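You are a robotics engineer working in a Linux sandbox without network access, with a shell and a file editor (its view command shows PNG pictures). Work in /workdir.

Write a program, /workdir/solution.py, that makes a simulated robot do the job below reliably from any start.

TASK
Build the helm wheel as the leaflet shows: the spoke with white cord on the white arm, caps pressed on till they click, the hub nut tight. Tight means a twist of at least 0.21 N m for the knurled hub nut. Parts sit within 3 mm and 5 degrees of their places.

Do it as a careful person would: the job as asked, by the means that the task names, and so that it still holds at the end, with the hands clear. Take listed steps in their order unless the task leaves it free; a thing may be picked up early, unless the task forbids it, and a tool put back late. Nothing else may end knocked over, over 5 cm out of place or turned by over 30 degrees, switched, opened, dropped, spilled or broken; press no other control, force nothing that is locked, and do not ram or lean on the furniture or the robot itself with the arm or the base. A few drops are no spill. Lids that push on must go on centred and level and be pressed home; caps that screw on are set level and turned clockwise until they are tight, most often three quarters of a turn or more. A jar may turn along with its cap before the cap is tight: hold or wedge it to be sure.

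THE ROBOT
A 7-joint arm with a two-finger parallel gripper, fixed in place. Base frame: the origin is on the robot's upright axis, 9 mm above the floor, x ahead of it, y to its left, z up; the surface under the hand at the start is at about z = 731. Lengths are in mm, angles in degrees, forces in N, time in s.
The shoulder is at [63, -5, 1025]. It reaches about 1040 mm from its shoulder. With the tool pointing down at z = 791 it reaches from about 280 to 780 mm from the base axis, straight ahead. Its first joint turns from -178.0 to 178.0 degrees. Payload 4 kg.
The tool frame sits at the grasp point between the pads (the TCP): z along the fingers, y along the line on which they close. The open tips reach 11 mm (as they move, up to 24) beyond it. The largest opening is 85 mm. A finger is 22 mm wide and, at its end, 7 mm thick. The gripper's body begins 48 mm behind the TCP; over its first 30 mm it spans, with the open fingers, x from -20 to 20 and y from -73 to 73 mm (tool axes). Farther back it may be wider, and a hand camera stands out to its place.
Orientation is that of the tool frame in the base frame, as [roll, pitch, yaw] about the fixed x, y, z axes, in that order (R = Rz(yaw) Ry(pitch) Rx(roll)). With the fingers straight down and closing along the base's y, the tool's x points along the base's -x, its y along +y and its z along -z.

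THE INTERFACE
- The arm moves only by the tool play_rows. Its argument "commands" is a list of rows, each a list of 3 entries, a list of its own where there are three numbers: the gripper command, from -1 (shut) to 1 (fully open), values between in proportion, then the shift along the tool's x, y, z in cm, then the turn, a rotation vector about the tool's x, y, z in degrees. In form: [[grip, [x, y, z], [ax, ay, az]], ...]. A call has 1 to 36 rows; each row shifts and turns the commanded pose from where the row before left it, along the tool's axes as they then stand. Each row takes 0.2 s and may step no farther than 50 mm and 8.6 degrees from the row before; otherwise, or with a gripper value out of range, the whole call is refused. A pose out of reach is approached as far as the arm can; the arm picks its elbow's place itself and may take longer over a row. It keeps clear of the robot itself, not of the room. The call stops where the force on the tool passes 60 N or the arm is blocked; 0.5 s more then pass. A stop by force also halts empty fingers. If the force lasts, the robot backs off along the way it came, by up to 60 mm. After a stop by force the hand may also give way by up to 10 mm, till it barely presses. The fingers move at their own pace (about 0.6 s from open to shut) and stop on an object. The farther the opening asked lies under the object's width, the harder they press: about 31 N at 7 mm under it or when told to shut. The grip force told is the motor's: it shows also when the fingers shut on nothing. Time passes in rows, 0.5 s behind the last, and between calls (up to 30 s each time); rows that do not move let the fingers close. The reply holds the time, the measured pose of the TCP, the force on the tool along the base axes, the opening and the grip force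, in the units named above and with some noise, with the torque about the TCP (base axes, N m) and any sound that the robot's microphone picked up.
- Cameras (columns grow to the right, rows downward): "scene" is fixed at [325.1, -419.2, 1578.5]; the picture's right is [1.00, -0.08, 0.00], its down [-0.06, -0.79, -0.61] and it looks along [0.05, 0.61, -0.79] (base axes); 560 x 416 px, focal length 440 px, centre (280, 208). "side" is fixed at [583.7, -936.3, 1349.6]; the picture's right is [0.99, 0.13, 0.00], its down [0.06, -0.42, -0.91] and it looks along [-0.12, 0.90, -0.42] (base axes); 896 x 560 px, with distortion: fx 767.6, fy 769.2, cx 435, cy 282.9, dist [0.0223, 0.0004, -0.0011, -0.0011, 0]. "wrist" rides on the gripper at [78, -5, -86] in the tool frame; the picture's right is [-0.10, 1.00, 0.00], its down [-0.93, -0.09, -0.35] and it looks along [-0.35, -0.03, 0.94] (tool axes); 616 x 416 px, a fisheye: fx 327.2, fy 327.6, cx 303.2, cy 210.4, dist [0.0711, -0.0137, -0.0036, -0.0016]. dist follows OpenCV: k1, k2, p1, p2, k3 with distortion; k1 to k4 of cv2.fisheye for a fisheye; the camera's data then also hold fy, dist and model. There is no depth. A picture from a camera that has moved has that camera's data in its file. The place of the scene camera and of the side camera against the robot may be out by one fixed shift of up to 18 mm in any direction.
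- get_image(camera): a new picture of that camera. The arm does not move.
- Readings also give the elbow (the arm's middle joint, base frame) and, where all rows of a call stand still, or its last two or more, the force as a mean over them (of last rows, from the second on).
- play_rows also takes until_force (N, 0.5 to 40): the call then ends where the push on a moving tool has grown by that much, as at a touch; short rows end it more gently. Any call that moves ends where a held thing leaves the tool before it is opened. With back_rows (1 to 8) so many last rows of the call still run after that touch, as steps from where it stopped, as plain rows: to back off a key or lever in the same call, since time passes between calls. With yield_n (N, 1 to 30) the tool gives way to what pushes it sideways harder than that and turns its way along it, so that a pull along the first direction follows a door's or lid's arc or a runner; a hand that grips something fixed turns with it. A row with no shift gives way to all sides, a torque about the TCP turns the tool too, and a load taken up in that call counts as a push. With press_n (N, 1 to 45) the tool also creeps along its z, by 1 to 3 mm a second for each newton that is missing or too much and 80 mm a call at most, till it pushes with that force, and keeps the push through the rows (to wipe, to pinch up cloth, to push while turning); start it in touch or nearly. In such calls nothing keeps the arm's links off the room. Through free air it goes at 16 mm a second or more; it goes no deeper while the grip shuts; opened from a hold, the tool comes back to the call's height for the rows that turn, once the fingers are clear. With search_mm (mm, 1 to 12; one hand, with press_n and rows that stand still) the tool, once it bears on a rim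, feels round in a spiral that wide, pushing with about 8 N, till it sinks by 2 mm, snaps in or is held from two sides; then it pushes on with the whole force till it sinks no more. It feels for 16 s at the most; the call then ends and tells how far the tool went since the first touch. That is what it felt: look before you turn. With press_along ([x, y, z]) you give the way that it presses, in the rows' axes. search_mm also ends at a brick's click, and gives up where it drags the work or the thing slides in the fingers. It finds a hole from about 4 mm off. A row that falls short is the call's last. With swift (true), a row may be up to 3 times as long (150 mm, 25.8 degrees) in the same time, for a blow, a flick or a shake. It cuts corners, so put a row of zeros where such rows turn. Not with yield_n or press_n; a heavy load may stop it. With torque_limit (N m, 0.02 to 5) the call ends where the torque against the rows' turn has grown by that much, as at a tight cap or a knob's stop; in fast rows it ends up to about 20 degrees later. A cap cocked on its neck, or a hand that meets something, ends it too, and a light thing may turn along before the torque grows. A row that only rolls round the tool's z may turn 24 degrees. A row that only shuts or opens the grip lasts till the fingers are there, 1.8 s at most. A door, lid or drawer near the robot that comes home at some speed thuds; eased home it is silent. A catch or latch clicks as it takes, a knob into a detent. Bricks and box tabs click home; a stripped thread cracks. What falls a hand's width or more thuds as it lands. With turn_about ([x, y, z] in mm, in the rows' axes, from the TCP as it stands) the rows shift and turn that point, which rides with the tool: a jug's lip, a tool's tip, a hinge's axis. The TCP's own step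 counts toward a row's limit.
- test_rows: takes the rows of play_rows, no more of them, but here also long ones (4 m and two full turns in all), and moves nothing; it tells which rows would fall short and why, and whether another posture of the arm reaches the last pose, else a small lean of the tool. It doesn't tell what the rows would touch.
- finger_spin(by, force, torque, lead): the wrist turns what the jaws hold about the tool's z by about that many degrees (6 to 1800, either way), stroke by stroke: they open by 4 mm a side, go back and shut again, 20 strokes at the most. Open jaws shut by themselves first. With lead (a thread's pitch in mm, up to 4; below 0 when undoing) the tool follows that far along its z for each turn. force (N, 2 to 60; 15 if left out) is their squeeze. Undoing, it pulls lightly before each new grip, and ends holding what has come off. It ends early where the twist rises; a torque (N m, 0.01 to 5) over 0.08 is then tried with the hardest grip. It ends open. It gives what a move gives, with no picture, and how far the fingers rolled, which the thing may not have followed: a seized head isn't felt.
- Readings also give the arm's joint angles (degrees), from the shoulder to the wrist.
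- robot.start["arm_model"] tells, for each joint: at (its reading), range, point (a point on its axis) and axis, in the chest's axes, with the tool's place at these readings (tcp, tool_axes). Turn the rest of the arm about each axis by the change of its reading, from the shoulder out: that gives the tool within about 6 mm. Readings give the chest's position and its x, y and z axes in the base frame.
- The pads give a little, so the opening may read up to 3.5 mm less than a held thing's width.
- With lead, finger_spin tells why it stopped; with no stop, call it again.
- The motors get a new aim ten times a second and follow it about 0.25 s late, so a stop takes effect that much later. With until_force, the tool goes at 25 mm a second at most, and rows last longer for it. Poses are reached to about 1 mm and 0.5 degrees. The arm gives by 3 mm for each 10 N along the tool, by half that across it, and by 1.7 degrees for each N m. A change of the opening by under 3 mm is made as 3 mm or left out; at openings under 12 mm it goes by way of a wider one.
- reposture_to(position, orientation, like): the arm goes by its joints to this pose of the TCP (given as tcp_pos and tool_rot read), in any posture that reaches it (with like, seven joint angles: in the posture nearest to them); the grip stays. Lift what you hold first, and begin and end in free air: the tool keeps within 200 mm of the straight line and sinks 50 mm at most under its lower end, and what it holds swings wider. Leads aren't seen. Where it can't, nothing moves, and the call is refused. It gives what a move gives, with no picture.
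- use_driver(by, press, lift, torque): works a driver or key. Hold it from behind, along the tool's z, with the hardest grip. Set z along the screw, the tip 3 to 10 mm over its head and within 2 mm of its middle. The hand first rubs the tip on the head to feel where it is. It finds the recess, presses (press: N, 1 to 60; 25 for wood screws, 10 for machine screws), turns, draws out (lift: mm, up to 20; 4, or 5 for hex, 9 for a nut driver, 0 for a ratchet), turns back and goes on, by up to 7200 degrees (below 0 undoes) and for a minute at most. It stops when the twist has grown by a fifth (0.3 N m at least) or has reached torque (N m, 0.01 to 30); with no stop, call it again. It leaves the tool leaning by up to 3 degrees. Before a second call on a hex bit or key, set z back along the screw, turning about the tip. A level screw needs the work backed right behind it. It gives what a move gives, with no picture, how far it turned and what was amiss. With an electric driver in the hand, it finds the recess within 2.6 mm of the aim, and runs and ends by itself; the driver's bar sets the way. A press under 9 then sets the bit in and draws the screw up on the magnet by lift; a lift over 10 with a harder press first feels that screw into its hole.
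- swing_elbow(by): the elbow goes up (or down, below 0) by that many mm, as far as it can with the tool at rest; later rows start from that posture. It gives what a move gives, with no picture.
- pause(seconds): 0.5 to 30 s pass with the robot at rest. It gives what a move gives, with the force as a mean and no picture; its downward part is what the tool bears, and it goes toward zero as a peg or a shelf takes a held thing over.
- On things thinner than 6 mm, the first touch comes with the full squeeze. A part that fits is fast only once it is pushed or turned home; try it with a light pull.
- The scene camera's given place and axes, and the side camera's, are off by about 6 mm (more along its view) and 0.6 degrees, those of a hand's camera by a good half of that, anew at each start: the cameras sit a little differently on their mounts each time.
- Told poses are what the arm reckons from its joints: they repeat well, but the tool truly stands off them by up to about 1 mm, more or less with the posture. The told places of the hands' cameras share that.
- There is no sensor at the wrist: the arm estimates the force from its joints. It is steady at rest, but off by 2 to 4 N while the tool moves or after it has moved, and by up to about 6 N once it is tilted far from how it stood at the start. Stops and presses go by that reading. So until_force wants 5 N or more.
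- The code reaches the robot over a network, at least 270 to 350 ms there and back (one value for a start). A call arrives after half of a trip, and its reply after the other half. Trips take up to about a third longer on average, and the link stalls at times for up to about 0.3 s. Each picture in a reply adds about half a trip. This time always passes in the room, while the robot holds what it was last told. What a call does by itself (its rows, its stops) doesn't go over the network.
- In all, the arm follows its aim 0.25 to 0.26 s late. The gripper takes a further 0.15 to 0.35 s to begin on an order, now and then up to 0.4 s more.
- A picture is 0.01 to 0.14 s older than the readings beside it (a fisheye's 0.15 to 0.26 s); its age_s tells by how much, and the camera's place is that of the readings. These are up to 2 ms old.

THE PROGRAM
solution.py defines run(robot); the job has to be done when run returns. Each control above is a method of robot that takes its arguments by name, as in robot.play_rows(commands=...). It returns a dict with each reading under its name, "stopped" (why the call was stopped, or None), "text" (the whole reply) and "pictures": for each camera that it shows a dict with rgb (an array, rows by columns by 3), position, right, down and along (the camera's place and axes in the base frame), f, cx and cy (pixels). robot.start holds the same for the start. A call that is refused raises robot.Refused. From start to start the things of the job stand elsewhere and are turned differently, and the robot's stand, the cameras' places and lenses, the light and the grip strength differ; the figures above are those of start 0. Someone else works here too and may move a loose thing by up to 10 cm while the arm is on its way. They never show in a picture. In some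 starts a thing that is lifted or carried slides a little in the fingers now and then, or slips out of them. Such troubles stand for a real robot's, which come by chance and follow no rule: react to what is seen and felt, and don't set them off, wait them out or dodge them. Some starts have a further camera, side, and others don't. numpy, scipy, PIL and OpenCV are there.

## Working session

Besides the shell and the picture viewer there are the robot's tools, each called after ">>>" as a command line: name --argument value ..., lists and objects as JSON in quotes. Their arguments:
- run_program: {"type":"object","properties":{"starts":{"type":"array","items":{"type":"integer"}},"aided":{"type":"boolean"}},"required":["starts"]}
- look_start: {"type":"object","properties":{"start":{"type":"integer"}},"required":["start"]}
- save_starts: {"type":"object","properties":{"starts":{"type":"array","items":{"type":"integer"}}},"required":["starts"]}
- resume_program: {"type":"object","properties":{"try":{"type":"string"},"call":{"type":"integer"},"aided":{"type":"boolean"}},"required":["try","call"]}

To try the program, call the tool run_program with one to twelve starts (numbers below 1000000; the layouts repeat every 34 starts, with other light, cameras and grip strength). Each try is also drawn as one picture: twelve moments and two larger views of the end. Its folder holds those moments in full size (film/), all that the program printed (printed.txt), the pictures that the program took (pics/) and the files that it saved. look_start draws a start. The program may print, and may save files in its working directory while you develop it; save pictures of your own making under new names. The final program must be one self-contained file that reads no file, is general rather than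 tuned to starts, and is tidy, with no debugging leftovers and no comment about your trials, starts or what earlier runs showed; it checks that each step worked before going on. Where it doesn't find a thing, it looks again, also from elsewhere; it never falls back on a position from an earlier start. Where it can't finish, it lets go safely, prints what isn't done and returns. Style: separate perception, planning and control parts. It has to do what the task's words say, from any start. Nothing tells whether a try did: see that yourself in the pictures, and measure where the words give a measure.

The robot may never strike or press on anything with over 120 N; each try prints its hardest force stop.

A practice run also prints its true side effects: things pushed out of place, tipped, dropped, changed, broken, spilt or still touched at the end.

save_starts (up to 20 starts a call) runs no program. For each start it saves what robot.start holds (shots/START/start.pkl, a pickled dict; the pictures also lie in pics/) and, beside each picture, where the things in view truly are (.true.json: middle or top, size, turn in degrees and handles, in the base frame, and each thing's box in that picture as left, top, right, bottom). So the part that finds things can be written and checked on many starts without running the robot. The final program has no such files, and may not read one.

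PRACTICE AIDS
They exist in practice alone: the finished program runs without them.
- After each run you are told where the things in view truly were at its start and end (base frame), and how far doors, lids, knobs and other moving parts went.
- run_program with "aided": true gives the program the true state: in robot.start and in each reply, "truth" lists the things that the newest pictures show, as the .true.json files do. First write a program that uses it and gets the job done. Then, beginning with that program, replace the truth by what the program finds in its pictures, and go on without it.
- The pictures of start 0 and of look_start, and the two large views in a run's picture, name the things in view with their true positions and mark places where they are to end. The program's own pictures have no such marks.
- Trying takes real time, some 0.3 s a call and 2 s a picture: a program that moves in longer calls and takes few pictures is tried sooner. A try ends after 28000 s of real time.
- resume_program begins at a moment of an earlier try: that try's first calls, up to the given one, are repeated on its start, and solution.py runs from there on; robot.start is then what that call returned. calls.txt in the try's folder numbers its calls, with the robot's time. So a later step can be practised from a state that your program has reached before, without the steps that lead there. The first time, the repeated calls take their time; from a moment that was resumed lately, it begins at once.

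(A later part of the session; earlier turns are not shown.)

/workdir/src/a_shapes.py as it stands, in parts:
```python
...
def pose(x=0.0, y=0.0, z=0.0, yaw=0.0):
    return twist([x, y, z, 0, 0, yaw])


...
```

View /workdir/tmp/a.png

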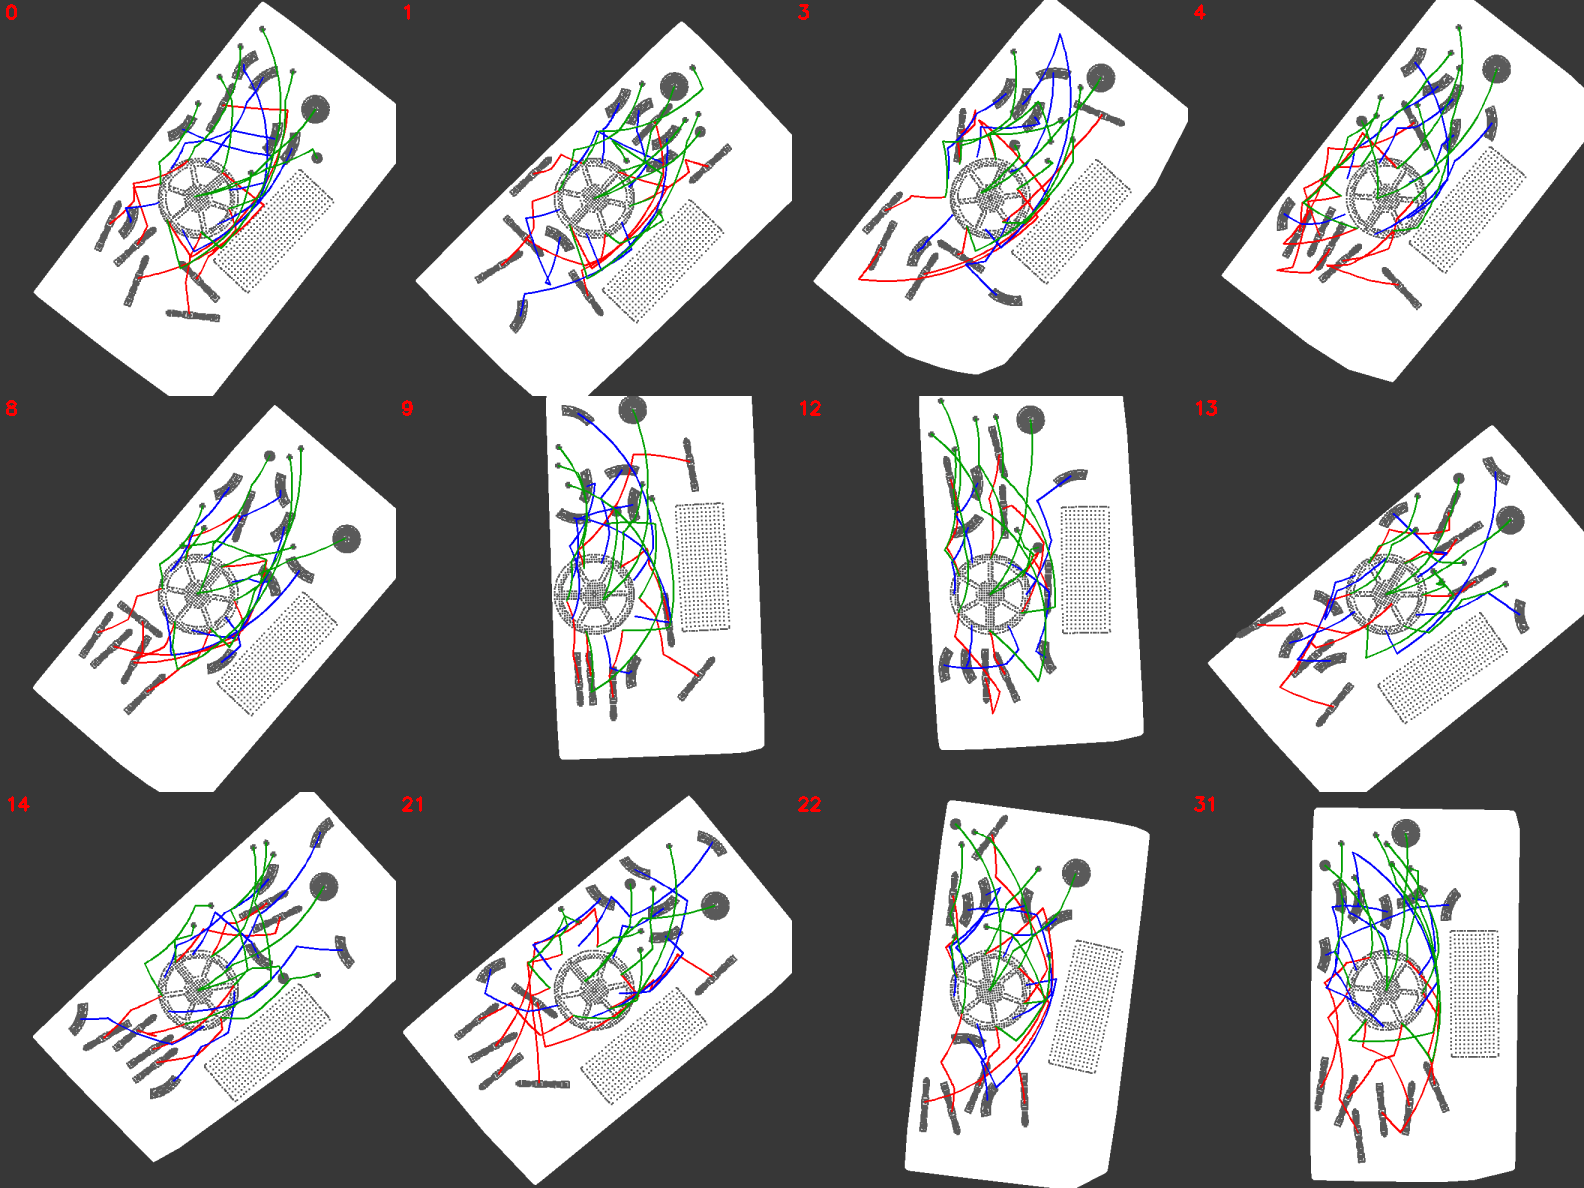

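>>> run_program --starts '[0,1,3,4,9,14,21,22]' --aided true

```text
start 0: the program ran to its end; ended at 1696 s after 770 calls; force stops 0; side effects: none; picture: runs/010_start0/film.png
truly, at the start (base frame, mm): wheel frame middle [349.0, 392.0, 758.0], turned -40.0 degrees; king spoke middle [351.0, 667.0, 741.0], turned -134.0 degrees; spoke middle [51.0, 482.0, 741.0], turned -66.0 degrees; spoke middle [427.0, 89.0, 741.0], turned -62.0 degrees; spoke middle [141.0, 550.0, 741.0], turned -42.0 degrees; spoke middle [145.0, 665.0, 741.0], turned -68.0 degrees; spoke middle [330.0, 782.0, 741.0], turned -174.0 degrees; rim piece middle [295.0, 157.0, 741.0], turned -40.0 degrees; rim piece middle [119.0, 470.0, 741.0], turned -66.0 degrees; rim piece middle [569.0, -8.0, 741.0], turned 143.0 degrees; rim piece middle [504.0, -52.0, 741.0], turned 130.0 degrees; rim piece middle [600.0, 190.0, 741.0], turned -67.0 degrees; rim piece middle [658.0, 223.0, 741.0], turned -67.0 degrees; hub plate middle [740.0, 94.0, 739.0], turned 52.0 degrees; pin cap middle [490.0, -115.0, 738.0], turned -130.0 degrees; pin cap middle [562.0, -174.0, 738.0], turned 177.0 degrees
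truly, at the end (base frame, mm): wheel frame middle [339.0, 384.0, 758.0], turned -41.0 degrees; king spoke middle [423.0, 312.0, 745.0], turned -41.0 degrees; spoke middle [254.0, 457.0, 745.0], turned 140.0 degrees; spoke middle [443.0, 421.0, 745.0], turned 19.0 degrees; spoke middle [318.0, 275.0, 745.0], turned -101.0 degrees; spoke middle [234.0, 348.0, 745.0], turned -161.0 degrees; spoke middle [359.0, 493.0, 745.0], turned 79.0 degrees; rim piece middle [262.0, 296.0, 745.0], turned 139.0 degrees; rim piece middle [224.0, 405.0, 745.0], turned 79.0 degrees; rim piece middle [415.0, 472.0, 745.0], turned -41.0 degrees; rim piece middle [454.0, 363.0, 745.0], turned -101.0 degrees; rim piece middle [300.0, 494.0, 745.0], turned 19.0 degrees; rim piece middle [377.0, 274.0, 745.0], turned -161.0 degrees; hub plate middle [338.0, 384.0, 763.0], turned 87.0 degrees; pin cap middle [225.0, 344.0, 762.0], turned -65.0 degrees; pin cap middle [316.0, 265.0, 762.0], turned -117.0 degrees
spoke: the fingers missed the spoke
spoke: 11: the held thing left the tool; the com
rim: 2: the held thing left the tool; the comman

start 1: the program ran to its end; ended at 1895 s after 952 calls; force stops 0; side effects: none; picture: runs/010_start1/film.png
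truly, at the start (base frame, mm): wheel frame middle [316.0, 414.0, 765.0], turned 132.0 degrees; king spoke middle [290.0, 731.0, 748.0], turned 54.0 degrees; spoke middle [108.0, 339.0, 748.0], turned -43.0 degrees; spoke middle [510.0, 166.0, 748.0], turned -46.0 degrees; spoke middle [82.0, 541.0, 748.0], turned 46.0 degrees; spoke middle [700.0, 301.0, 748.0], turned 138.0 degrees; spoke middle [2.0, 641.0, 748.0], turned -32.0 degrees; rim piece middle [394.0, 95.0, 748.0], turned -50.0 degrees; rim piece middle [199.0, 548.0, 748.0], turned -141.0 degrees; rim piece middle [67.0, 806.0, 748.0], turned -72.0 degrees; rim piece middle [553.0, 212.0, 748.0], turned -37.0 degrees; rim piece middle [539.0, 291.0, 748.0], turned -29.0 degrees; rim piece middle [465.0, 125.0, 748.0], turned 136.0 degrees; hub plate middle [581.0, 41.0, 746.0], turned -144.0 degrees; pin cap middle [643.0, -21.0, 745.0], turned -107.0 degrees; pin cap middle [423.0, 289.0, 745.0], turned -117.0 degrees
truly, at the end (base frame, mm): wheel frame middle [316.0, 411.0, 765.0], turned 131.0 degrees; king spoke middle [243.0, 494.0, 752.0], turned 131.0 degrees; spoke middle [280.0, 306.0, 752.0], turned -108.0 degrees; spoke middle [207.0, 390.0, 752.0], turned -169.0 degrees; spoke middle [389.0, 327.0, 752.0], turned -49.0 degrees; spoke middle [424.0, 432.0, 752.0], turned 11.0 degrees; spoke middle [351.0, 516.0, 752.0], turned 71.0 degrees; rim piece middle [338.0, 296.0, 752.0], turned -169.0 degrees; rim piece middle [205.0, 448.0, 752.0], turned 71.0 degrees; rim piece middle [403.0, 488.0, 752.0], turned -49.0 degrees; rim piece middle [293.0, 525.0, 752.0], turned 11.0 degrees; rim piece middle [228.0, 335.0, 752.0], turned 131.0 degrees; rim piece middle [426.0, 374.0, 752.0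], turned -109.0 degrees; hub plate middle [581.0, 41.0, 746.0], turned -144.0 degrees; pin cap middle [197.0, 388.0, 769.0], turned -65.0 degrees; pin cap middle [592.0, 397.0, 745.0], turned 176.0 degrees
spoke: 4: the held thing left the tool; the comm
spoke: 11: the held thing left the tool; the com
rim: 15: the held thing left the tool; the comma
cap: 23: the held thing left the tool; the comma
cap: the arm fell short
cap: 5: the held thing left the tool; the comman
cap: 1: the held thing left the tool; the comman
cap: the arm fell short
 *a, **k)
             ~^^^^^^^^^^^^
  File "solution.py", line 1645, in recover
    self.let_go()
    ~~~~~~~~~~~^^
  File "solution.py", line 1728, in f
    try: r = g(s, *a, **k)
             ~^^^^^^^^^^^^
  File "solution.py", line 1524, in let_go
    arm.move(raised(arm.aim @ pose(z=-10), 25))
    ~~~~~~~~^^^^^^^^^^^^^^^^^^^^^^^^^^^^^^^^^^^
  File "solution.py", line 1285, in move
    self.follow(self.line(goal, step))
    ~~~~~~~~~~~^^^^^^^^^^^^^^^^^^^^^^^
  File "solution.py", line 1282, in follow
    raise Setback(stopped or "the arm fell short")
<run_path>.Setback: the arm fell short

start 3: the program ran to its end; ended at 1512 s after 754 calls; force stops 0; side effects: wh cap4 is still touched; picture: runs/010_start3/film.png
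truly, at the start (base frame, mm): wheel frame middle [429.0, 424.0, 761.0], turned -67.0 degrees; king spoke middle [329.0, 615.0, 744.0], turned -147.0 degrees; spoke middle [72.0, 470.0, 744.0], turned -47.0 degrees; spoke middle [793.0, 143.0, 744.0], turned 23.0 degrees; spoke middle [328.0, 213.0, 744.0], turned -84.0 degrees; spoke middle [203.0, 682.0, 744.0], turned -58.0 degrees; spoke middle [69.0, 581.0, 744.0], turned 117.0 degrees; rim piece middle [191.0, 602.0, 744.0], turned 125.0 degrees; rim piece middle [477.0, 73.0, 744.0], turned -57.0 degrees; rim piece middle [533.0, 106.0, 744.0], turned -61.0 degrees; rim piece middle [574.0, 151.0, 744.0], turned -60.0 degrees; rim piece middle [482.0, 756.0, 744.0], turned 17.0 degrees; rim piece middle [639.0, 10.0, 744.0], turned 177.0 degrees; hub plate middle [797.0, 22.0, 742.0], turned 38.0 degrees; pin cap middle [506.0, -66.0, 741.0], turned 139.0 degrees; pin cap middle [731.0, 54.0, 741.0], turned 11.0 degrees
truly, at the end (base frame, mm): wheel frame middle [396.0, 401.0, 761.0], turned -67.0 degrees; king spoke middle [440.0, 299.0, 748.0], turned -67.0 degrees; spoke middle [353.0, 503.0, 748.0], turned 113.0 degrees; spoke middle [463.0, 490.0, 748.0], turned 53.0 degrees; spoke middle [329.0, 313.0, 748.0], turned -127.0 degrees; spoke middle [286.0, 415.0, 748.0], turned 173.0 degrees; spoke middle [507.0, 387.0, 748.0], turned -7.0 degrees; rim piece middle [303.0, 471.0, 748.0], turned 53.0 degrees; rim piece middle [289.0, 356.0, 748.0], turned 113.0 degrees; rim piece middle [381.0, 286.0, 748.0], turned 173.0 degrees; rim piece middle [410.0, 517.0, 748.0], turned -7.0 degrees; rim piece middle [504.0, 446.0, 748.0], turned -67.0 degrees; rim piece middle [489.0, 331.0, 748.0], turned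 -127.0 degrees; hub plate middle [797.0, 22.0, 742.0], turned 38.0 degrees; pin cap middle [567.0, 7.0, 741.0], turned 152.0 degrees; pin cap middle [731.0, 54.0, 741.0], turned 11.0 degrees
rim: the fingers missed the rim
rim: the arm fell short
rim: the wheel has moved
cap: the arm fell short
cap: the arm fell short
cap: the arm fell short
cap: the arm fell short
ile "solution.py", line 1643, in recover
    self.set_down([slot for slot in step if not slot.filled])
    ~~~~~~~~~~~~~^^^^^^^^^^^^^^^^^^^^^^^^^^^^^^^^^^^^^^^^^^^^
  File "solution.py", line 1728, in f
    try: r = g(s, *a, **k)
             ~^^^^^^^^^^^^
  File "solution.py", line 1531, in set_down
    self.travel(raised(tool, 30))
    ~~~~~~~~~~~^^^^^^^^^^^^^^^^^^
  File "solution.py", line 1362, in travel
    self.arm.follow(tools)
    ~~~~~~~~~~~~~~~^^^^^^^
  File "solution.py", line 1282, in follow
    raise Setback(stopped or "the arm fell short")
<run_path>.Setback: the arm fell short

start 4: the program ran to its end; ended at 1647 s after 715 calls; force stops 0; side effects: none; picture: runs/010_start4/film.png
truly, at the start (base frame, mm): wheel frame middle [387.0, 464.0, 775.0], turned 124.0 degrees; king spoke middle [169.0, 577.0, 758.0], turned 116.0 degrees; spoke middle [484.0, 219.0, 758.0], turned -118.0 degrees; spoke middle [95.0, 580.0, 758.0], turned -61.0 degrees; spoke middle [202.0, 624.0, 758.0], turned 120.0 degrees; spoke middle [236.0, 678.0, 758.0], turned -41.0 degrees; spoke middle [436.0, 762.0, 758.0], turned -133.0 degrees; rim piece middle [479.0, 8.0, 758.0], turned -52.0 degrees; rim piece middle [51.0, 517.0, 758.0], turned 109.0 degrees; rim piece middle [558.0, 87.0, 758.0], turned -29.0 degrees; rim piece middle [605.0, 132.0, 758.0], turned -54.0 degrees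; rim piece middle [607.0, 252.0, 758.0], turned -70.0 degrees; rim piece middle [736.0, 213.0, 758.0], turned -88.0 degrees; hub plate middle [755.0, 33.0, 756.0], turned 93.0 degrees; pin cap middle [370.0, 127.0, 755.0], turned 41.0 degrees; pin cap middle [631.0, 29.0, 755.0], turned 163.0 degrees
truly, at the end (base frame, mm): wheel frame middle [387.0, 464.0, 775.0], turned 124.0 degrees; king spoke middle [325.0, 556.0, 762.0], turned 124.0 degrees; spoke middle [449.0, 371.0, 762.0], turned -56.0 degrees; spoke middle [338.0, 365.0, 762.0], turned -116.0 degrees; spoke middle [276.0, 456.0, 762.0], turned -176.0 degrees; spoke middle [498.0, 471.0, 762.0], turned 4.0 degrees; spoke middle [436.0, 564.0, 762.0], turned 64.0 degrees; rim piece middle [379.0, 580.0, 762.0], turned 4.0 degrees; rim piece middle [282.0, 515.0, 762.0], turned 64.0 degrees; rim piece middle [291.0, 399.0, 762.0], turned 124.0 degrees; rim piece middle [394.0, 348.0, 762.0], turned -176.0 degrees; rim piece middle [492.0, 412.0, 762.0], turned -116.0 degrees; rim piece middle [483.0, 529.0, 762.0], turned -57.0 degrees; hub plate middle [387.0, 464.0, 780.0], turned 157.0 degrees; pin cap middle [334.0, 355.0, 780.0], turned 88.0 degrees; pin cap middle [320.0, 564.0, 780.0], turned 138.0 degrees

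start 9: the program ran to its end; ended at 1522 s after 656 calls; force stops 0; side effects: none; picture: runs/010_start9/film.png
truly, at the start (base frame, mm): wheel frame middle [386.0, 69.0, 759.0], turned 178.0 degrees; king spoke middle [729.0, 349.0, 742.0], turned -50.0 degrees; spoke middle [708.0, -364.0, 742.0], turned -100.0 degrees; spoke middle [375.0, 347.0, 742.0], turned -95.0 degrees; spoke middle [449.0, 400.0, 742.0], turned 89.0 degrees; spoke middle [334.0, 353.0, 742.0], turned 86.0 degrees; spoke middle [633.0, 155.0, 742.0], turned 81.0 degrees; rim piece middle [330.0, -531.0, 742.0], turned -156.0 degrees; rim piece middle [358.0, -292.0, 742.0], turned -88.0 degrees; rim piece middle [479.0, -342.0, 742.0], turned 174.0 degrees; rim piece middle [317.0, -189.0, 742.0], turned 10.0 degrees; rim piece middle [518.0, -229.0, 742.0], turned 90.0 degrees; rim piece middle [515.0, 326.0, 742.0], turned 101.0 degrees; hub plate middle [514.0, -547.0, 740.0], turned 174.0 degrees; pin cap middle [298.0, -296.0, 739.0], turned -172.0 degrees; pin cap middle [545.0, -298.0, 739.0], turned -91.0 degrees
truly, at the end (base frame, mm): wheel frame middle [415.0, 78.0, 759.0], turned 175.0 degrees; king spoke middle [305.0, 87.0, 746.0], turned 175.0 degrees; spoke middle [368.0, 178.0, 746.0], turned 115.0 degrees; spoke middle [351.0, -13.0, 746.0], turned -125.0 degrees; spoke middle [479.0, 169.0, 746.0], turned 55.0 degrees; spoke middle [526.0, 68.0, 746.0], turned -5.0 degrees; spoke middle [462.0, -23.0, 746.0], turned -65.0 degrees; rim piece middle [404.0, -38.0, 746.0], turned 175.0 degrees; rim piece middle [319.0, 144.0, 746.0], turned 55.0 degrees; rim piece middle [510.0, 10.0, 746.0], turned -125.0 degrees; rim piece middle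 [520.0, 127.0, 746.0], turned -65.0 degrees; rim piece middle [309.0, 29.0, 746.0], turned 115.0 degrees; rim piece middle [425.0, 194.0, 746.0], turned -5.0 degrees; hub plate middle [415.0, 77.0, 764.0], turned -116.0 degrees; pin cap middle [346.0, -22.0, 764.0], turned -102.0 degrees; pin cap middle [536.0, 67.0, 764.0], turned 80.0 degrees

start 14: the program ran to its end; ended at 1517 s after 687 calls; force stops 0; side effects: none; picture: runs/010_start14/film.png
truly, at the start (base frame, mm): wheel frame middle [328.0, 512.0, 762.0], turned -129.0 degrees; king spoke middle [170.0, 715.0, 745.0], turned -34.0 degrees; spoke middle [592.0, 274.0, 745.0], turned -25.0 degrees; spoke middle [24.0, 665.0, 745.0], turned 150.0 degrees; spoke middle [548.0, 226.0, 745.0], turned -29.0 degrees; spoke middle [119.0, 652.0, 745.0], turned -39.0 degrees; spoke middle [187.0, 761.0, 745.0], turned -37.0 degrees; rim piece middle [531.0, 400.0, 745.0], turned 45.0 degrees; rim piece middle [558.0, 140.0, 745.0], turned -57.0 degrees; rim piece middle [739.0, -12.0, 745.0], turned 123.0 degrees; rim piece middle [216.0, 837.0, 745.0], turned -32.0 degrees; rim piece middle [-69.0, 608.0, 745.0], turned -69.0 degrees; rim piece middle [814.0, 383.0, 745.0], turned 68.0 degrees; hub plate middle [747.0, 167.0, 743.0], turned -125.0 degrees; pin cap middle [555.0, 20.0, 742.0], turned 149.0 degrees; pin cap middle [512.0, 35.0, 742.0], turned 138.0 degrees
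truly, at the end (base frame, mm): wheel frame middle [327.0, 512.0, 762.0], turned -128.0 degrees; king spoke middle [258.0, 425.0, 749.0], turned -128.0 degrees; spoke middle [368.0, 409.0, 749.0], turned -68.0 degrees; spoke middle [218.0, 528.0, 749.0], turned 172.0 degrees; spoke middle [437.0, 497.0, 749.0], turned -8.0 degrees; spoke middle [286.0, 615.0, 749.0], turned 112.0 degrees; spoke middle [396.0, 600.0, 749.0], turned 52.0 degrees; rim piece middle [311.0, 397.0, 749.0], turned 172.0 degrees; rim piece middle [220.0, 469.0, 749.0], turned 112.0 degrees; rim piece middle [418.0, 440.0, 749.0], turned -128.0 degrees; rim piece middle [435.0, 556.0, 749.0], turned -68.0 degrees; rim piece middle [345.0, 628.0, 749.0], turned -8.0 degrees; rim piece middle [236.0, 584.0, 749.0], turned 52.0 degrees; hub plate middle [327.0, 512.0, 767.0], turned -87.0 degrees; pin cap middle [447.0, 495.0, 767.0], turned -68.0 degrees; pin cap middle [208.0, 530.0, 767.0], turned 160.0 degrees

start 21: the program ran to its end; ended at 1548 s after 714 calls; force stops 0; side effects: none; picture: runs/010_start21/film.png
truly, at the start (base frame, mm): wheel frame middle [392.0, 474.0, 774.0], turned -131.0 degrees; king spoke middle [795.0, 426.0, 757.0], turned 136.0 degrees; spoke middle [220.0, 788.0, 757.0], turned -179.0 degrees; spoke middle [194.0, 511.0, 757.0], turned 36.0 degrees; spoke middle [2.0, 577.0, 757.0], turned -39.0 degrees; spoke middle [56.0, 662.0, 757.0], turned -29.0 degrees; spoke middle [81.0, 747.0, 757.0], turned 141.0 degrees; rim piece middle [414.0, 166.0, 757.0], turned 39.0 degrees; rim piece middle [530.0, 68.0, 757.0], turned 32.0 degrees; rim piece middle [783.0, -16.0, 757.0], turned -143.0 degrees; rim piece middle [620.0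, 197.0, 757.0], turned -29.0 degrees; rim piece middle [629.0, 291.0, 757.0], turned -14.0 degrees; rim piece middle [49.0, 407.0, 757.0], turned 142.0 degrees; hub plate middle [795.0, 192.0, 755.0], turned 156.0 degrees; pin cap middle [281.0, 203.0, 754.0], turned -44.0 degrees; pin cap middle [588.0, 134.0, 754.0], turned -107.0 degrees
truly, at the end (base frame, mm): wheel frame middle [364.0, 444.0, 774.0], turned -132.0 degrees; king spoke middle [290.0, 361.0, 761.0], turned -132.0 degrees; spoke middle [439.0, 526.0, 761.0], turned 48.0 degrees; spoke middle [255.0, 467.0, 761.0], turned 168.0 degrees; spoke middle [398.0, 338.0, 761.0], turned -72.0 degrees; spoke middle [330.0, 550.0, 761.0], turned 108.0 degrees; spoke middle [473.0, 421.0, 761.0], turned -12.0 degrees; rim piece middle [253.0, 408.0, 761.0], turned 108.0 degrees; rim piece middle [340.0, 330.0, 761.0], turned 168.0 degrees; rim piece middle [475.0, 480.0, 761.0], turned -72.0 degrees; rim piece middle [389.0, 558.0, 761.0], turned -12.0 degrees; rim piece middle [450.0, 365.0, 761.0], turned -132.0 degrees; rim piece middle [278.0, 522.0, 761.0], turned 48.0 degrees; hub plate middle [364.0, 443.0, 779.0], turned -172.0 degrees; pin cap middle [283.0, 354.0, 778.0], turned -41.0 degrees; pin cap middle [401.0, 329.0, 778.0], turned -44.0 degrees
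spoke: the spoke is no longer there

start 22: the program ran to its end; ended at 1685 s after 786 calls; force stops 0; side effects: none; picture: runs/010_start22/film.png
truly, at the start (base frame, mm): wheel frame middle [524.0, 66.0, 770.0], turned -98.0 degrees; king spoke middle [638.0, 432.0, 753.0], turned 89.0 degrees; spoke middle [305.0, 446.0, 753.0], turned -86.0 degrees; spoke middle [397.0, -240.0, 753.0], turned -84.0 degrees; spoke middle [392.0, 460.0, 753.0], turned 75.0 degrees; spoke middle [524.0, -445.0, 753.0], turned -53.0 degrees; spoke middle [483.0, 389.0, 753.0], turned -67.0 degrees; rim piece middle [450.0, 231.0, 753.0], turned -171.0 degrees; rim piece middle [445.0, -204.0, 753.0], turned -82.0 degrees; rim piece middle [505.0, -253.0, 753.0], turned -93.0 degrees; rim piece middle [646.0, -217.0, 753.0], turned 92.0 degrees; rim piece middle [518.0, 433.0, 753.0], turned 106.0 degrees; rim piece middle [746.0, -168.0, 753.0], turned 151.0 degrees; hub plate middle [811.0, -325.0, 751.0], turned -140.0 degrees; pin cap middle [470.0, -463.0, 750.0], turned 80.0 degrees; pin cap middle [684.0, -340.0, 750.0], turned -20.0 degrees
truly, at the end (base frame, mm): wheel frame middle [523.0, 67.0, 770.0], turned -98.0 degrees; king spoke middle [508.0, -43.0, 757.0], turned -98.0 degrees; spoke middle [435.0, 134.0, 757.0], turned 142.0 degrees; spoke middle [421.0, 25.0, 757.0], turned -158.0 degrees; spoke middle [538.0, 177.0, 757.0], turned 82.0 degrees; spoke middle [626.0, 109.0, 757.0], turned 22.0 degrees; spoke middle [611.0, -1.0, 757.0], turned -38.0 degrees; rim piece middle [638.0, 51.0, 757.0], turned -98.0 degrees; rim piece middle [594.0, 159.0, 757.0], turned -38.0 degrees; rim piece middle [407.0, 82.0, 757.0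], turned 82.0 degrees; rim piece middle [451.0, -25.0, 757.0], turned 142.0 degrees; rim piece middle [478.0, 174.0, 757.0], turned 23.0 degrees; rim piece middle [567.0, -41.0, 757.0], turned -158.0 degrees; hub plate middle [523.0, 67.0, 775.0], turned -87.0 degrees; pin cap middle [635.0, 113.0, 774.0], turned 12.0 degrees; pin cap middle [507.0, -53.0, 774.0], turned 63.0 degrees
cap: the cap 4 cannot be reached with this grip
cap: the cap 3 cannot be reached with this grip
cap: the cap 3 cannot be reached with this grip
```

```bash
cd /workdir && for s in 0 4 9 14 21 22; do echo "-- $s $(tail -1 runs/010_start$s/out.txt) table $(grep -m1 mount runs/010_start$s/out.txt | cut -d' ' -f20-)"; grep -A30 "== seat hub nut" runs/010_start$s/out.txt | grep -E "DBG height|until_force" | sed -E 's/ q\[[^]]*\]//' | cut -c1-130;  grep "finger_spin" runs/010_start$s/out.txt | sed -E 's/ q\[[^]]*\]//; s/by=.*75 \|//' | cut -c1-330; done; grep -A3 "fingers rolled" runs/010_start4/out.txt | tail -8 | cut -c1-900; grep -c "NO CLICK" runs/010_*/out.txt
```

```text
-- 0 END 2553s {'call': 770, 'pic': 125} table    -0.   -40.33]
#740 play_rows until_force=10 n=9 g=0 d=[0.0 0.0 22.0] | t1474.5 [337.3 381.2 807.3] [-179.9 -0.1 48.9] F[-0.8 0.5 2.0] M[-0.23 -0
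   DBG height [-0.08  0.38 10.59]
#741 finger_spin  t1538.6 [338.9 383.7 804.7] [-179.5 0.2 -150.9] F[-0.1 1.1 1.0] mean force: [-0.14 0.95 0.93] M[-0.22 -0.02 0.12] gap47.5 gf0.1 fingers rolled: 920.0 strokes: 6 
#745 finger_spin  t1601.6 [339.9 383.6 802.3] [-179.5 -0.2 -151.1] F[-0.4 -0.3 0.9] mean force: [-0.78 -0.14 0.95] M[-0.19 0.07 0.05] gap47.5 gf0.1 fingers rolled: 720.0 strokes: 5 
#749 finger_spin  t1659.4 [339.2 383.4 801.6] [179.6 -0.5 -84.9] F[0.0 0.2 1.3] mean force: [0.06 0.14 1.26] M[-0.17 -0.07 -0.06] gap47.5 gf0.0 fingers rolled: 501.0 strokes: 5 stopped: the twist at the wrist rose to the torque asked for | STOP the twist at the wrist rose to the torque asked for
-- 4 END 2756s {'call': 715, 'pic': 108} table   -0.   123.67]
#681 play_rows until_force=10 n=9 g=0 d=[-0.1 0.0 22.0] | t1354.2 [386.9 462.9 825.2] [-179.9 0.1 63.4] F[-1.7 0.2 -0.8] M[0.01 -0
   DBG height [ 0.03 -0.36 10.5 ]
#682 finger_spin  t1418.9 [387.1 463.7 821.3] [180.0 0.5 -136.6] F[-0.4 -0.2 -0.1] mean force: [-0.4 -0.29 -0.15] M[0.14 -0.03 0.03] gap48.4 gf0.0 fingers rolled: 920.0 strokes: 6 
#686 finger_spin  t1483.5 [387.0 464.0 817.9] [-179.9 0.5 -136.5] F[-1.5 -0.1 -0.1] mean force: [-1.46 -0.13 -0.05] M[0.09 -0.14 0.05] gap48.0 gf0.0 fingers rolled: 720.0 strokes: 5 
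#690 finger_spin  t1557.0 [387.0 464.1 816.4] [-180.0 0.4 -138.5] F[-0.3 1.6 0.3] mean force: [-0.56 1.4 0.69] M[-0.13 0.04 0.13] gap47.7 gf0.1 fingers rolled: 613.0 strokes: 7 
#694 finger_spin  t1615.0 [386.9 463.8 816.5] [179.9 -0.2 39.8] F[-1.4 -1.3 0.4] mean force: [-1.41 -1.31 0.42] M[0.31 -0.11 0.04] gap47.7 gf0.1 fingers rolled: 360.0 strokes: 5 stopped: the twist at the wrist rose to the torque asked for | STOP the twist at the wrist rose to the torque asked for
-- 9 END 2310s {'call': 656, 'pic': 106} table  -0.    -0.   177.93]
#626 play_rows until_force=10 n=9 g=0 d=[1.5 0.0 21.9] | t1298.9 [416.3 78.4 808.9] [179.9 3.7 25.0] F[1.0 -0.8 -0.6] M[0.19 -0.03
   DBG height [ 0.23 -0.01 10.7 ]
#627 finger_spin  t1365.9 [415.9 77.8 806.8] [-177.1 -2.6 154.8] F[1.5 -0.6 -0.2] mean force: [1.08 -1.07 -0.15] M[0.26 -0.07 0.12] gap47.7 gf0.0 fingers rolled: 950.0 strokes: 6 
#631 finger_spin  t1429.3 [415.5 77.6 805.9] [-178.0 -2.5 154.7] F[1.6 0.7 -1.3] mean force: [1.63 0.7 -1.23] M[0.02 0.15 0.08] gap47.7 gf0.2 fingers rolled: 720.0 strokes: 5 
#635 finger_spin  t1486.7 [415.9 77.9 805.4] [177.2 -1.7 -107.1] F[1.9 -0.9 -1.1] mean force: [1.9 -1.0 -1.11] M[0.13 0.1 -0.02] gap47.7 gf0.1 fingers rolled: 501.0 strokes: 5 stopped: the twist at the wrist rose to the torque asked for | STOP the twist at the wrist rose to the torque asked for
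-- 14 END 2358s {'call': 687, 'pic': 101} table 512.53  736.02   -0.      0.   -128.66]
#657 play_rows until_force=10 n=9 g=0 d=[0.0 0.0 22.0] | t1290.4 [327.8 513.1 813.3] [180.0 -0.2 51.7] F[0.0 -0.2 3.0] M[0.17 0.03
   DBG height [ 0.49  1.22 10.8 ]
#658 finger_spin  t1354.1 [327.7 512.1 808.9] [179.7 -0.5 -128.2] F[-0.2 -0.4 1.0] mean force: [0.03 -0.29 1.12] M[0.12 -0.13 0.01] gap47.2 gf0.1 fingers rolled: 900.0 strokes: 6 
#662 finger_spin  t1417.9 [327.6 512.3 805.5] [179.7 0.2 -128.6] F[-0.1 -0.5 0.4] mean force: [0.17 -0.63 0.4] M[0.09 -0.05 0.02] gap47.2 gf0.1 fingers rolled: 720.0 strokes: 5 
#666 finger_spin  t1485.4 [327.6 512.3 803.6] [-179.9 0.9 39.8] F[-1.7 0.0 0.8] mean force: [-1.43 0.11 1.02] M[0.05 -0.24 -0.04] gap47.2 gf0.0 fingers rolled: 540.0 strokes: 6 stopped: the twist at the wrist rose to the torque asked for | STOP the twist at the wrist rose to the torque asked for
-- 21 END 2377s {'call': 714, 'pic': 109} table  473.61  747.09   -0.     -0.   -130.71]
#683 play_rows until_force=10 n=9 g=0 d=[0.0 0.0 22.0] | t1325.3 [362.3 442.3 826.2] [179.7 0.5 47.7] F[-0.8 -0.3 1.1] M[0.16 -0.1
   DBG height [-0.42 -0.19 10.6 ]
#684 finger_spin  t1389.5 [364.3 443.8 821.4] [179.1 -0.4 -142.5] F[2.1 -0.7 1.7] mean force: [2.17 -0.61 1.71] M[0.08 0.41 0.21] gap47.1 gf0.1 fingers rolled: 910.0 strokes: 6 
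#688 finger_spin  t1452.6 [364.4 443.8 817.8] [179.7 0.4 -143.2] F[0.7 -1.1 -0.1] mean force: [0.69 -1.17 -0.12] M[0.2 0.1 0.05] gap47.1 gf0.1 fingers rolled: 720.0 strokes: 5 
#692 finger_spin  t1510.7 [364.0 443.5 816.3] [-179.7 0.5 -84.6] F[1.4 -0.7 1.5] mean force: [1.13 -0.58 1.24] M[0.07 0.21 0.11] gap47.1 gf0.0 fingers rolled: 502.0 strokes: 5 stopped: the twist at the wrist rose to the torque asked for | STOP the twist at the wrist rose to the torque asked for
-- 22 END 2539s {'call': 786, 'pic': 126} table    -0.   -98.57]
#756 play_rows until_force=10 n=9 g=0 d=[1.3 0.0 22.0] | t1460.0 [520.7 66.1 819.5] [-179.7 3.5 22.2] F[-0.9 0.0 1.3] M[0.12 -0.21
   DBG height [ 1.11  0.16 11.67]
#757 finger_spin  t1528.0 [523.2 67.2 817.0] [-177.6 -2.9 161.7] F[-1.1 -0.4 0.4] mean force: [-1.32 -0.62 0.52] M[0.04 -0.36 0.24] gap48.2 gf0.1 fingers rolled: 940.0 strokes: 6 
#761 finger_spin  t1592.5 [523.3 66.6 815.9] [-178.7 -2.9 162.2] F[0.2 0.0 1.2] mean force: [0.13 -0.07 1.21] M[0.01 -0.09 0.06] gap47.2 gf0.1 fingers rolled: 720.0 strokes: 5 
#765 finger_spin  t1650.5 [523.0 66.6 815.0] [177.3 -1.0 -95.0] F[0.5 -0.9 0.7] mean force: [0.38 -0.7 0.79] M[0.03 0.19 0.18] gap47.2 gf0.0 fingers rolled: 475.0 strokes: 5 stopped: the twist at the wrist rose to the torque asked for | STOP the twist at the wrist rose to the torque asked for
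tcp_pos: [386.9, 463.8, 816.5]
--
fingers rolled: 360.0
strokes: 5
stopped: the twist at the wrist rose to the torque asked for {'stopped': 'the twist at the wrist rose to the torque asked for', 'time_s': 1615.0, 'tcp_pos': [386.9, 463.8, 816.5], 'tool_rot': [179.9, -0.2, 39.8], 'ft_force': [-1.4, -1.3, 0.4], 'mean force': [-1.41, -1.31, 0.42], 'moment': [0.31, -0.11, 0.04], 'finger_gap': 47.7, 'grasp_force': 0.1, 'joint angles': [50.4, 48.0, -8.1, 77.7, 7.6, 54.6, -20.4], 'elbow': [262.9, 236.9, 1307.2], 'chest position': [-0.0, 0.1, 1024.9], 'chest axes': [[1.0, 0.0, 0.0], [0.0, 1.0, 0.0], [0.0, 0.0, 1.0]], 'fingers rolled': 360.0, 'strokes': 5, 'pictures': {}}
#696 pause  | t1617.6 [386.9 463.8 816.5] [179.9 -0.2 39.8] F[-1.4 -1.3 0.3] mean force: [-1.42 -1.25 0.37] M[0.3 -0.11 0.05] gap47.7 gf0.0 q[50.4 48.0 -8.1 77.7 7.6 54.6 -20.4] 
#697 PIC 103
== let_go (2733s)
runs/010_start0/out.txt:0
runs/010_start1/out.txt:0
runs/010_start14/out.txt:0
runs/010_start21/out.txt:0
runs/010_start22/out.txt:0
runs/010_start3/out.txt:0
runs/010_start4/out.txt:1
runs/010_start9/out.txt:0
```

```bash
cd /workdir && for s in 1 3; do grep -B3 "SETBACK.*fell short" runs/010_start$s/out.txt | grep -E "play_rows" | sed -E 's/F\[.*gf[0-9.]* //; s/play_rows/pr/' | cut -c1-260; done
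```

```text
#774 pr n=36 g=0 d=[-86.0 -11.2 -8.1] | t1546.2 [571.8 420.4 796.1] [179.9 0.3 15.3] q[62.1 80.0 86.8 51.3 100.0 -94.0 -175.4] out of reach approached as far as the arm can: row 8 (row 8: joint 7 at its end (1 is at the shoulder); short by 7.0 mm and 3.0 degre
#775 pr n=4 g=0 d=[-4.5 48.5 -1.9] | t1547.9 [578.3 371.4 798.1] [-180.0 0.1 11.2] q[62.0 79.0 86.8 60.2 101.1 -92.8 -170.6] 
#946 pr n=18 g=30 d=[-5.5 -72.4 54.6] | t1886.5 [596.3 381.4 822.0] [-179.9 -4.7 7.2] q[62.9 79.8 93.3 59.7 96.8 -93.3 -175.3] out of reach approached as far as the arm can: row 14 (row 14: joint 7 at its end (1 is at the shoulder); short by 3.0 mm and 1.0 deg
#950 pr n=4 g=37 d=[0.0 0.0 -15.0] | t1892.1 [595.1 380.8 837.2] [-179.9 -4.6 7.1] q[62.7 81.0 99.0 59.2 92.8 -97.7 -175.3] 
#951 pr n=3 g=37 d=[2.0 0.0 -34.9] | t1893.3 [593.4 382.3 848.9] [-179.9 -4.6 7.7] q[62.9 78.9 97.1 58.7 95.4 -97.2 -175.3] out of reach approached as far as the arm can: row 2 (row 2: joint 7 at its end (1 is at the shoulder); short by 12.0 mm and 0.0 degrees
#388 pr n=17 g=44 d=[237.6 3.5 19.5] | t799.2 [577.3 160.2 800.0] [179.6 0.3 -59.4] q[29.4 47.6 21.8 84.8 -20.6 52.1 -60.6] 
#633 pr n=36 g=30 d=[96.6 63.9 70.8] | t1274.7 [623.6 -39.1 844.1] [179.9 -14.8 40.2] q[-43.0 90.8 -110.9 88.9 -87.3 -96.1 175.1] out of reach approached as far as the arm can: row 12 (row 12: joint 7 at its end (1 is at the shoulder); short by 5.0 mm and 4.0 
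#634 pr n=6 g=30 d=[-7.6 23.7 6.7] | t1275.8 [623.5 -38.9 844.1] [179.9 -14.8 40.2] q[-43.0 90.7 -110.8 88.9 -87.3 -96.1 175.0] out of reach approached as far as the arm can: row 1 (row 1: joint 7 at its end (1 is at the shoulder); short by 5.0 mm and 5.0 degr
#662 pr n=27 g=0 d=[81.1 -74.4 -10.9] | t1331.7 [601.4 317.2 794.2] [-179.7 -0.1 62.1] q[6.2 88.3 -100.4 60.6 -86.7 -99.7 175.5] out of reach approached as far as the arm can: row 8 (row 8: joint 7 at its end (1 is at the shoulder); short by 3.0 mm and 4.0 deg
#705 pr n=30 g=0 d=[182.1 -151.5 -10.5] | t1418.2 [698.9 238.8 792.7] [179.9 -0.1 40.6] q[4.0 85.6 -94.2 41.1 -89.7 -96.0 175.2] out of reach approached as far as the arm can: row 6 (row 6: joint 7 at its end (1 is at the shoulder); short by 2.0 mm and 4.0 deg
#750 pr n=27 g=0 d=[129.7 -59.0 -10.5] | t1505.6 [619.1 298.9 792.7] [180.0 -0.1 58.8] q[4.5 86.3 -95.7 58.7 -90.3 -96.7 175.4] out of reach approached as far as the arm can: row 7 (row 7: joint 7 at its end (1 is at the shoulder); short by 2.0 mm and 5.0 degr
#753 pr n=6 g=0 d=[-1.1 4.7 27.2] | t1510.5 [618.9 297.4 817.2] [179.8 0.1 58.3] q[4.8 84.3 -96.7 57.8 -91.0 -98.9 175.3] out of reach approached as far as the arm can: row 1 (row 1: joint 7 at its end (1 is at the shoulder); short by 9.0 mm and 1.0 degrees) 
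```

```bash
cd /workdir && cat > dev/ctx.sh <<'E'
#!/bin/bash
# ctx.sh RUN regex before after [width] [max matches]
grep -v -e ' pause ' -e swing_elbow $(ls -d /workdir/runs/*$1 | tail -1)/out.txt | grep -m${6:-1} -B$3 -A$4 -E "$2" | sed -E 's/ q\[[^]]*\]//; s/mean force: \[[^]]*\] //; s/ M\[[^]]*\]//; s/play_rows/pr/; s/until_force/uf/; s/\| STOP.*/STOP/; s/; the commanded pose.*//' | cut -c1-${5:-190}
E
chmod +x dev/ctx.sh; dev/ctx.sh 010_start4 "NO CLICK" 26 0; echo; dev/ctx.sh 010_start0 "SETBACK.*missed" 7 0; echo; dev/ctx.sh 010_start3 "SETBACK.*missed" 7 0; echo;  dev/ctx.sh 010_start3 "SETBACK.*wheel has" 14 0;  echo; dev/ctx.sh 010_start22 "SETBACK.*cannot" 9 0
```

```text
#544 pr n=1 g=0 d=[0.7 -0.7 0.0] | t1086.9 [507.9 471.8 809.6] [-179.9 0.2 153.8] F[-0.9 1.1 0.2] gap15.5 gf21.5 
#546 pr uf=10 n=6 g=0 d=[0.0 0.0 14.0] | t1090.3 [508.0 471.9 801.8] [-180.0 0.2 153.8] F[-3.6 -2.5 8.5] gap15.5 gf21.2 
   DBG height [-0.05  0.37  0.98]
== let_go (1272s)
#547 pr n=2 g=22 d=[0.0 0.0 0.0] | t1092.2 [508.0 471.9 801.9] [-179.9 0.2 153.8] F[-1.0 -0.1 -0.2] gap22.9 gf0.0 
#548 pr n=1 g=22 d=[0.0 0.0 0.0] | t1093.3 [508.0 471.9 802.0] [-179.9 0.2 153.8] F[-1.0 0.0 -0.3] gap22.9 gf0.1 
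#549 pr n=4 g=22 d=[0.0 0.0 -15.0] | t1095.1 [507.6 471.6 811.1] [-179.9 0.2 153.8] F[-0.8 0.2 -0.2] gap22.9 gf0.1 
#550 pr n=3 g=22 d=[0.0 0.0 -35.0] | t1096.6 [507.3 471.3 846.2] [-179.9 0.2 153.8] F[-2.5 0.5 -0.2] gap22.9 gf0.1 
#552 PIC 85
== sits_on cap 5 list (1284s)
   fit cap pic 85 q 0.99 n 87 [ 0.8   0.12  0.08 -0.    0.   -0.  ] 0.0s
   -> True
== advance list (1284s)
== press_cap cap 5 (1284s)
#553 pr n=27 g=0 d=[0.1 1.1 10.8] | t1104.8 [508.7 472.0 835.5] [179.5 0.0 46.4] F[-1.1 -0.9 0.9] gap0.0 gf17.8 
#554 pr n=1 g=0 d=[0.0 0.0 0.0] | t1105.9 [508.6 471.9 835.5] [179.5 0.0 46.5] F[-1.0 -0.8 0.8] gap0.0 gf18.2 
#555 pr n=2 g=0 d=[0.0 0.0 19.0] | t1107.1 [508.8 471.7 815.9] [179.5 0.0 46.5] F[-1.8 0.2 0.8] gap0.0 gf17.5 
#557 pr n=1 g=0 d=[-0.4 -0.1 0.0] | t1109.5 [508.7 471.8 815.9] [179.5 0.0 46.5] F[-1.9 -0.1 0.7] gap0.0 gf18.0 
#559 pr n=1 g=0 d=[-0.4 -0.1 0.0] | t1112.0 [508.7 471.8 815.9] [179.5 0.0 46.5] F[-1.8 0.0 0.6] gap0.0 gf17.8 
#561 pr n=1 g=0 d=[-0.4 -0.1 0.0] | t1114.5 [507.7 470.6 816.2] [179.5 -0.1 46.5] F[-1.8 1.1 1.2] gap0.0 gf17.3 
#562 pr uf=40 n=21 g=0 d=[1.2 0.3 31.0] | t1119.8 [509.0 472.2 812.0] [179.9 -0.2 46.4] F[-3.1 0.1 3.8] gap0.0 gf11.9 stopped in row 21: the force on the tool changed by as much as was asked
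#563 pr n=2 g=0 d=[-0.9 0.0 -29.0] | t1121.1 [507.0 470.4 839.9] [179.8 0.3 46.4] F[-0.1 -1.1 0.1] gap0.0 gf17.8 
#565 PIC 86
== sits_on cap 5 list (1327s)
   fit cap pic 86 q 0.76 n 85 [-0.7  -0.71 -0.28 -0.   -0.   -0.  ] 0.0s
   -> True
   DBG NO CLICK

#180 pr n=36 g=34 d=[60.6 155.6 6.7] | t401.1 [335.2 262.5 807.2] [179.8 -0.1 82.5] F[0.1 1.5 -0.2] gap34.4 gf0.1 
#181 pr n=22 g=34 d=[-190.2 57.3 2.4] | t406.3 [430.7 79.8 804.7] [179.9 0.1 117.7] F[0.1 1.8 0.8] gap34.4 gf0.1 
#183 PIC 40
   fit spoke pic 40 q 0.88 n 214 [ 0.76 -0.16 -0.   -0.   -0.    0.44] 0.0s
#184 pr n=2 g=34 d=[-0.8 -0.2 17.0] | t409.5 [430.3 79.6 787.8] [179.9 0.2 118.2] F[-0.5 0.1 -0.8] gap34.4 gf0.1 
#185 pr uf=8.0 n=6 g=34 d=[0.0 0.1 28.0] | t411.5 [431.1 79.4 759.5] [179.9 0.2 118.3] F[0.1 1.2 1.1] gap34.4 gf0.1 
#186 pr n=1 g=0 d=[0.0 0.0 0.0] | t413.1 [431.0 79.2 759.6] [179.9 0.2 118.2] F[-0.3 1.2 1.0] gap0.0 gf22.3 
== SETBACK in pick the fingers missed the spoke

== pick grasp(rim@639,6/177 s0.75 -> rim piece 1 cost=12 open=44 polar=[579.   1. 761.  -3.  -0.   0.]) (625s)
#256 pr n=31 g=44 d=[-76.1 521.9 -10.3] | t556.8 [638.4 5.8 805.8] [-179.8 0.0 -2.7] F[3.0 -1.9 -1.6] gap44.3 gf0.0 
#258 PIC 51
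   fit rim pic 51 q 0.94 n 171 [-0.9   0.71  0.   -0.   -0.    0.01] 0.0s
#259 pr n=2 g=44 d=[0.9 0.7 17.0] | t560.1 [638.7 4.3 788.7] [-179.8 0.1 -2.7] F[0.0 -3.1 -0.8] gap44.3 gf0.0 
#260 pr uf=8.0 n=6 g=44 d=[0.0 0.0 28.0] | t562.1 [639.0 4.7 760.7] [-179.8 0.0 -2.7] F[0.8 -1.4 1.6] gap44.3 gf0.1 
#261 pr n=1 g=0 d=[0.0 0.0 0.0] | t564.4 [639.0 4.7 761.1] [-179.8 0.0 -2.7] F[0.7 -1.4 1.8] gap0.0 gf30.5 
== SETBACK in pick the fingers missed the rim

#406 pr n=24 g=44 d=[-59.7 -34.1 43.9] | t840.5 [576.6 154.0 806.6] [179.8 -0.1 -59.9] F[1.1 -1.6 0.2] gap43.6 gf0.0 
#408 PIC 75
   fit rim pic 75 q 0.91 n 169 [ 0.88  0.14  0.    0.   -0.    0.04] 0.0s
#409 pr n=2 g=44 d=[0.9 -0.2 17.0] | t843.6 [577.1 152.9 790.1] [179.8 -0.1 -59.9] F[0.6 -1.1 1.4] gap43.6 gf0.0 
#410 pr uf=8.0 n=6 g=44 d=[0.0 0.0 28.0] | t845.7 [576.8 153.1 761.5] [179.8 -0.1 -59.9] F[1.3 -0.4 -0.2] gap43.6 gf0.0 
#411 pr n=1 g=0 d=[0.0 0.0 0.0] | t847.6 [576.8 153.2 761.8] [179.9 -0.1 -59.9] F[1.2 -1.1 -2.1] gap31.0 gf38.0 
#412 pr n=3 g=0 d=[0.0 0.0 -30.0] | t849.0 [577.0 153.4 791.8] [179.8 -0.1 -59.8] F[0.9 -0.9 -0.8] gap31.0 gf37.8 
== seat rim piece 3 (1008s)
#413 pr n=36 g=0 d=[-131.3 -265.3 -10.0] | t857.6 [622.0 393.2 801.6] [179.8 -0.1 -27.6] F[0.8 -2.8 -1.9] gap31.0 gf37.8 
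#414 pr n=19 g=0 d=[-252.2 -62.9 7.6] | t862.2 [412.2 527.1 793.9] [-180.0 -0.1 -5.4] F[0.9 -2.0 -1.7] gap31.0 gf37.5 
#416 PIC 76
   fit rim pic 76 q 0.88 n 156 [-0.49  0.09  0.   -0.    0.   -0.12] 0.0s
   fit rim pic 76 q 0.87 n 154 [-0.21  0.18  0.6  -0.   -0.12 -0.02] 0.0s
   fit wheel pic 76 q 0.47 n 646 [ 2.63 -2.78  1.57 -0.05  0.08 -0.71] 0.1s
== SETBACK in seat the wheel has moved

== pick grasp(cap@469,-461/-0 s0.84 -> cap 4 cost=9 open=30 polar=[617. -48. 770.   3.   0.   0.]) (1320s)
#535 pr n=30 g=30 d=[39.7 476.9 20.8] | t1038.5 [468.8 -461.4 812.6] [-179.5 0.3 -44.9] F[-0.4 -0.7 1.6] gap29.9 gf0.0 
#537 PIC 79
   fit cap pic 79 q 0.94 n 85 [ 0.22 -0.66 -0.    0.    0.    0.  ] 0.0s
#538 pr n=2 g=30 d=[0.7 0.3 17.0] | t1041.4 [469.8 -461.5 795.5] [-179.6 0.2 -44.8] F[-0.1 -0.3 0.9] gap29.9 gf0.1 
#539 pr uf=8.0 n=6 g=30 d=[0.0 0.0 28.0] | t1043.4 [469.2 -461.8 767.0] [-179.6 0.3 -44.8] F[1.3 0.2 2.0] gap29.9 gf0.0 
#540 pr n=1 g=0 d=[0.0 0.0 0.0] | t1044.8 [469.7 -461.6 767.4] [-179.6 0.3 -44.8] F[1.3 0.5 1.6] gap15.5 gf42.7 
#541 pr n=3 g=0 d=[0.0 0.0 -30.0] | t1046.2 [470.2 -461.7 798.2] [-179.6 0.2 -44.8] F[0.3 -0.9 0.9] gap15.5 gf42.5 
== seat cap 4 (1331s)
== SETBACK in seat the cap 4 cannot be reached with this grip
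```

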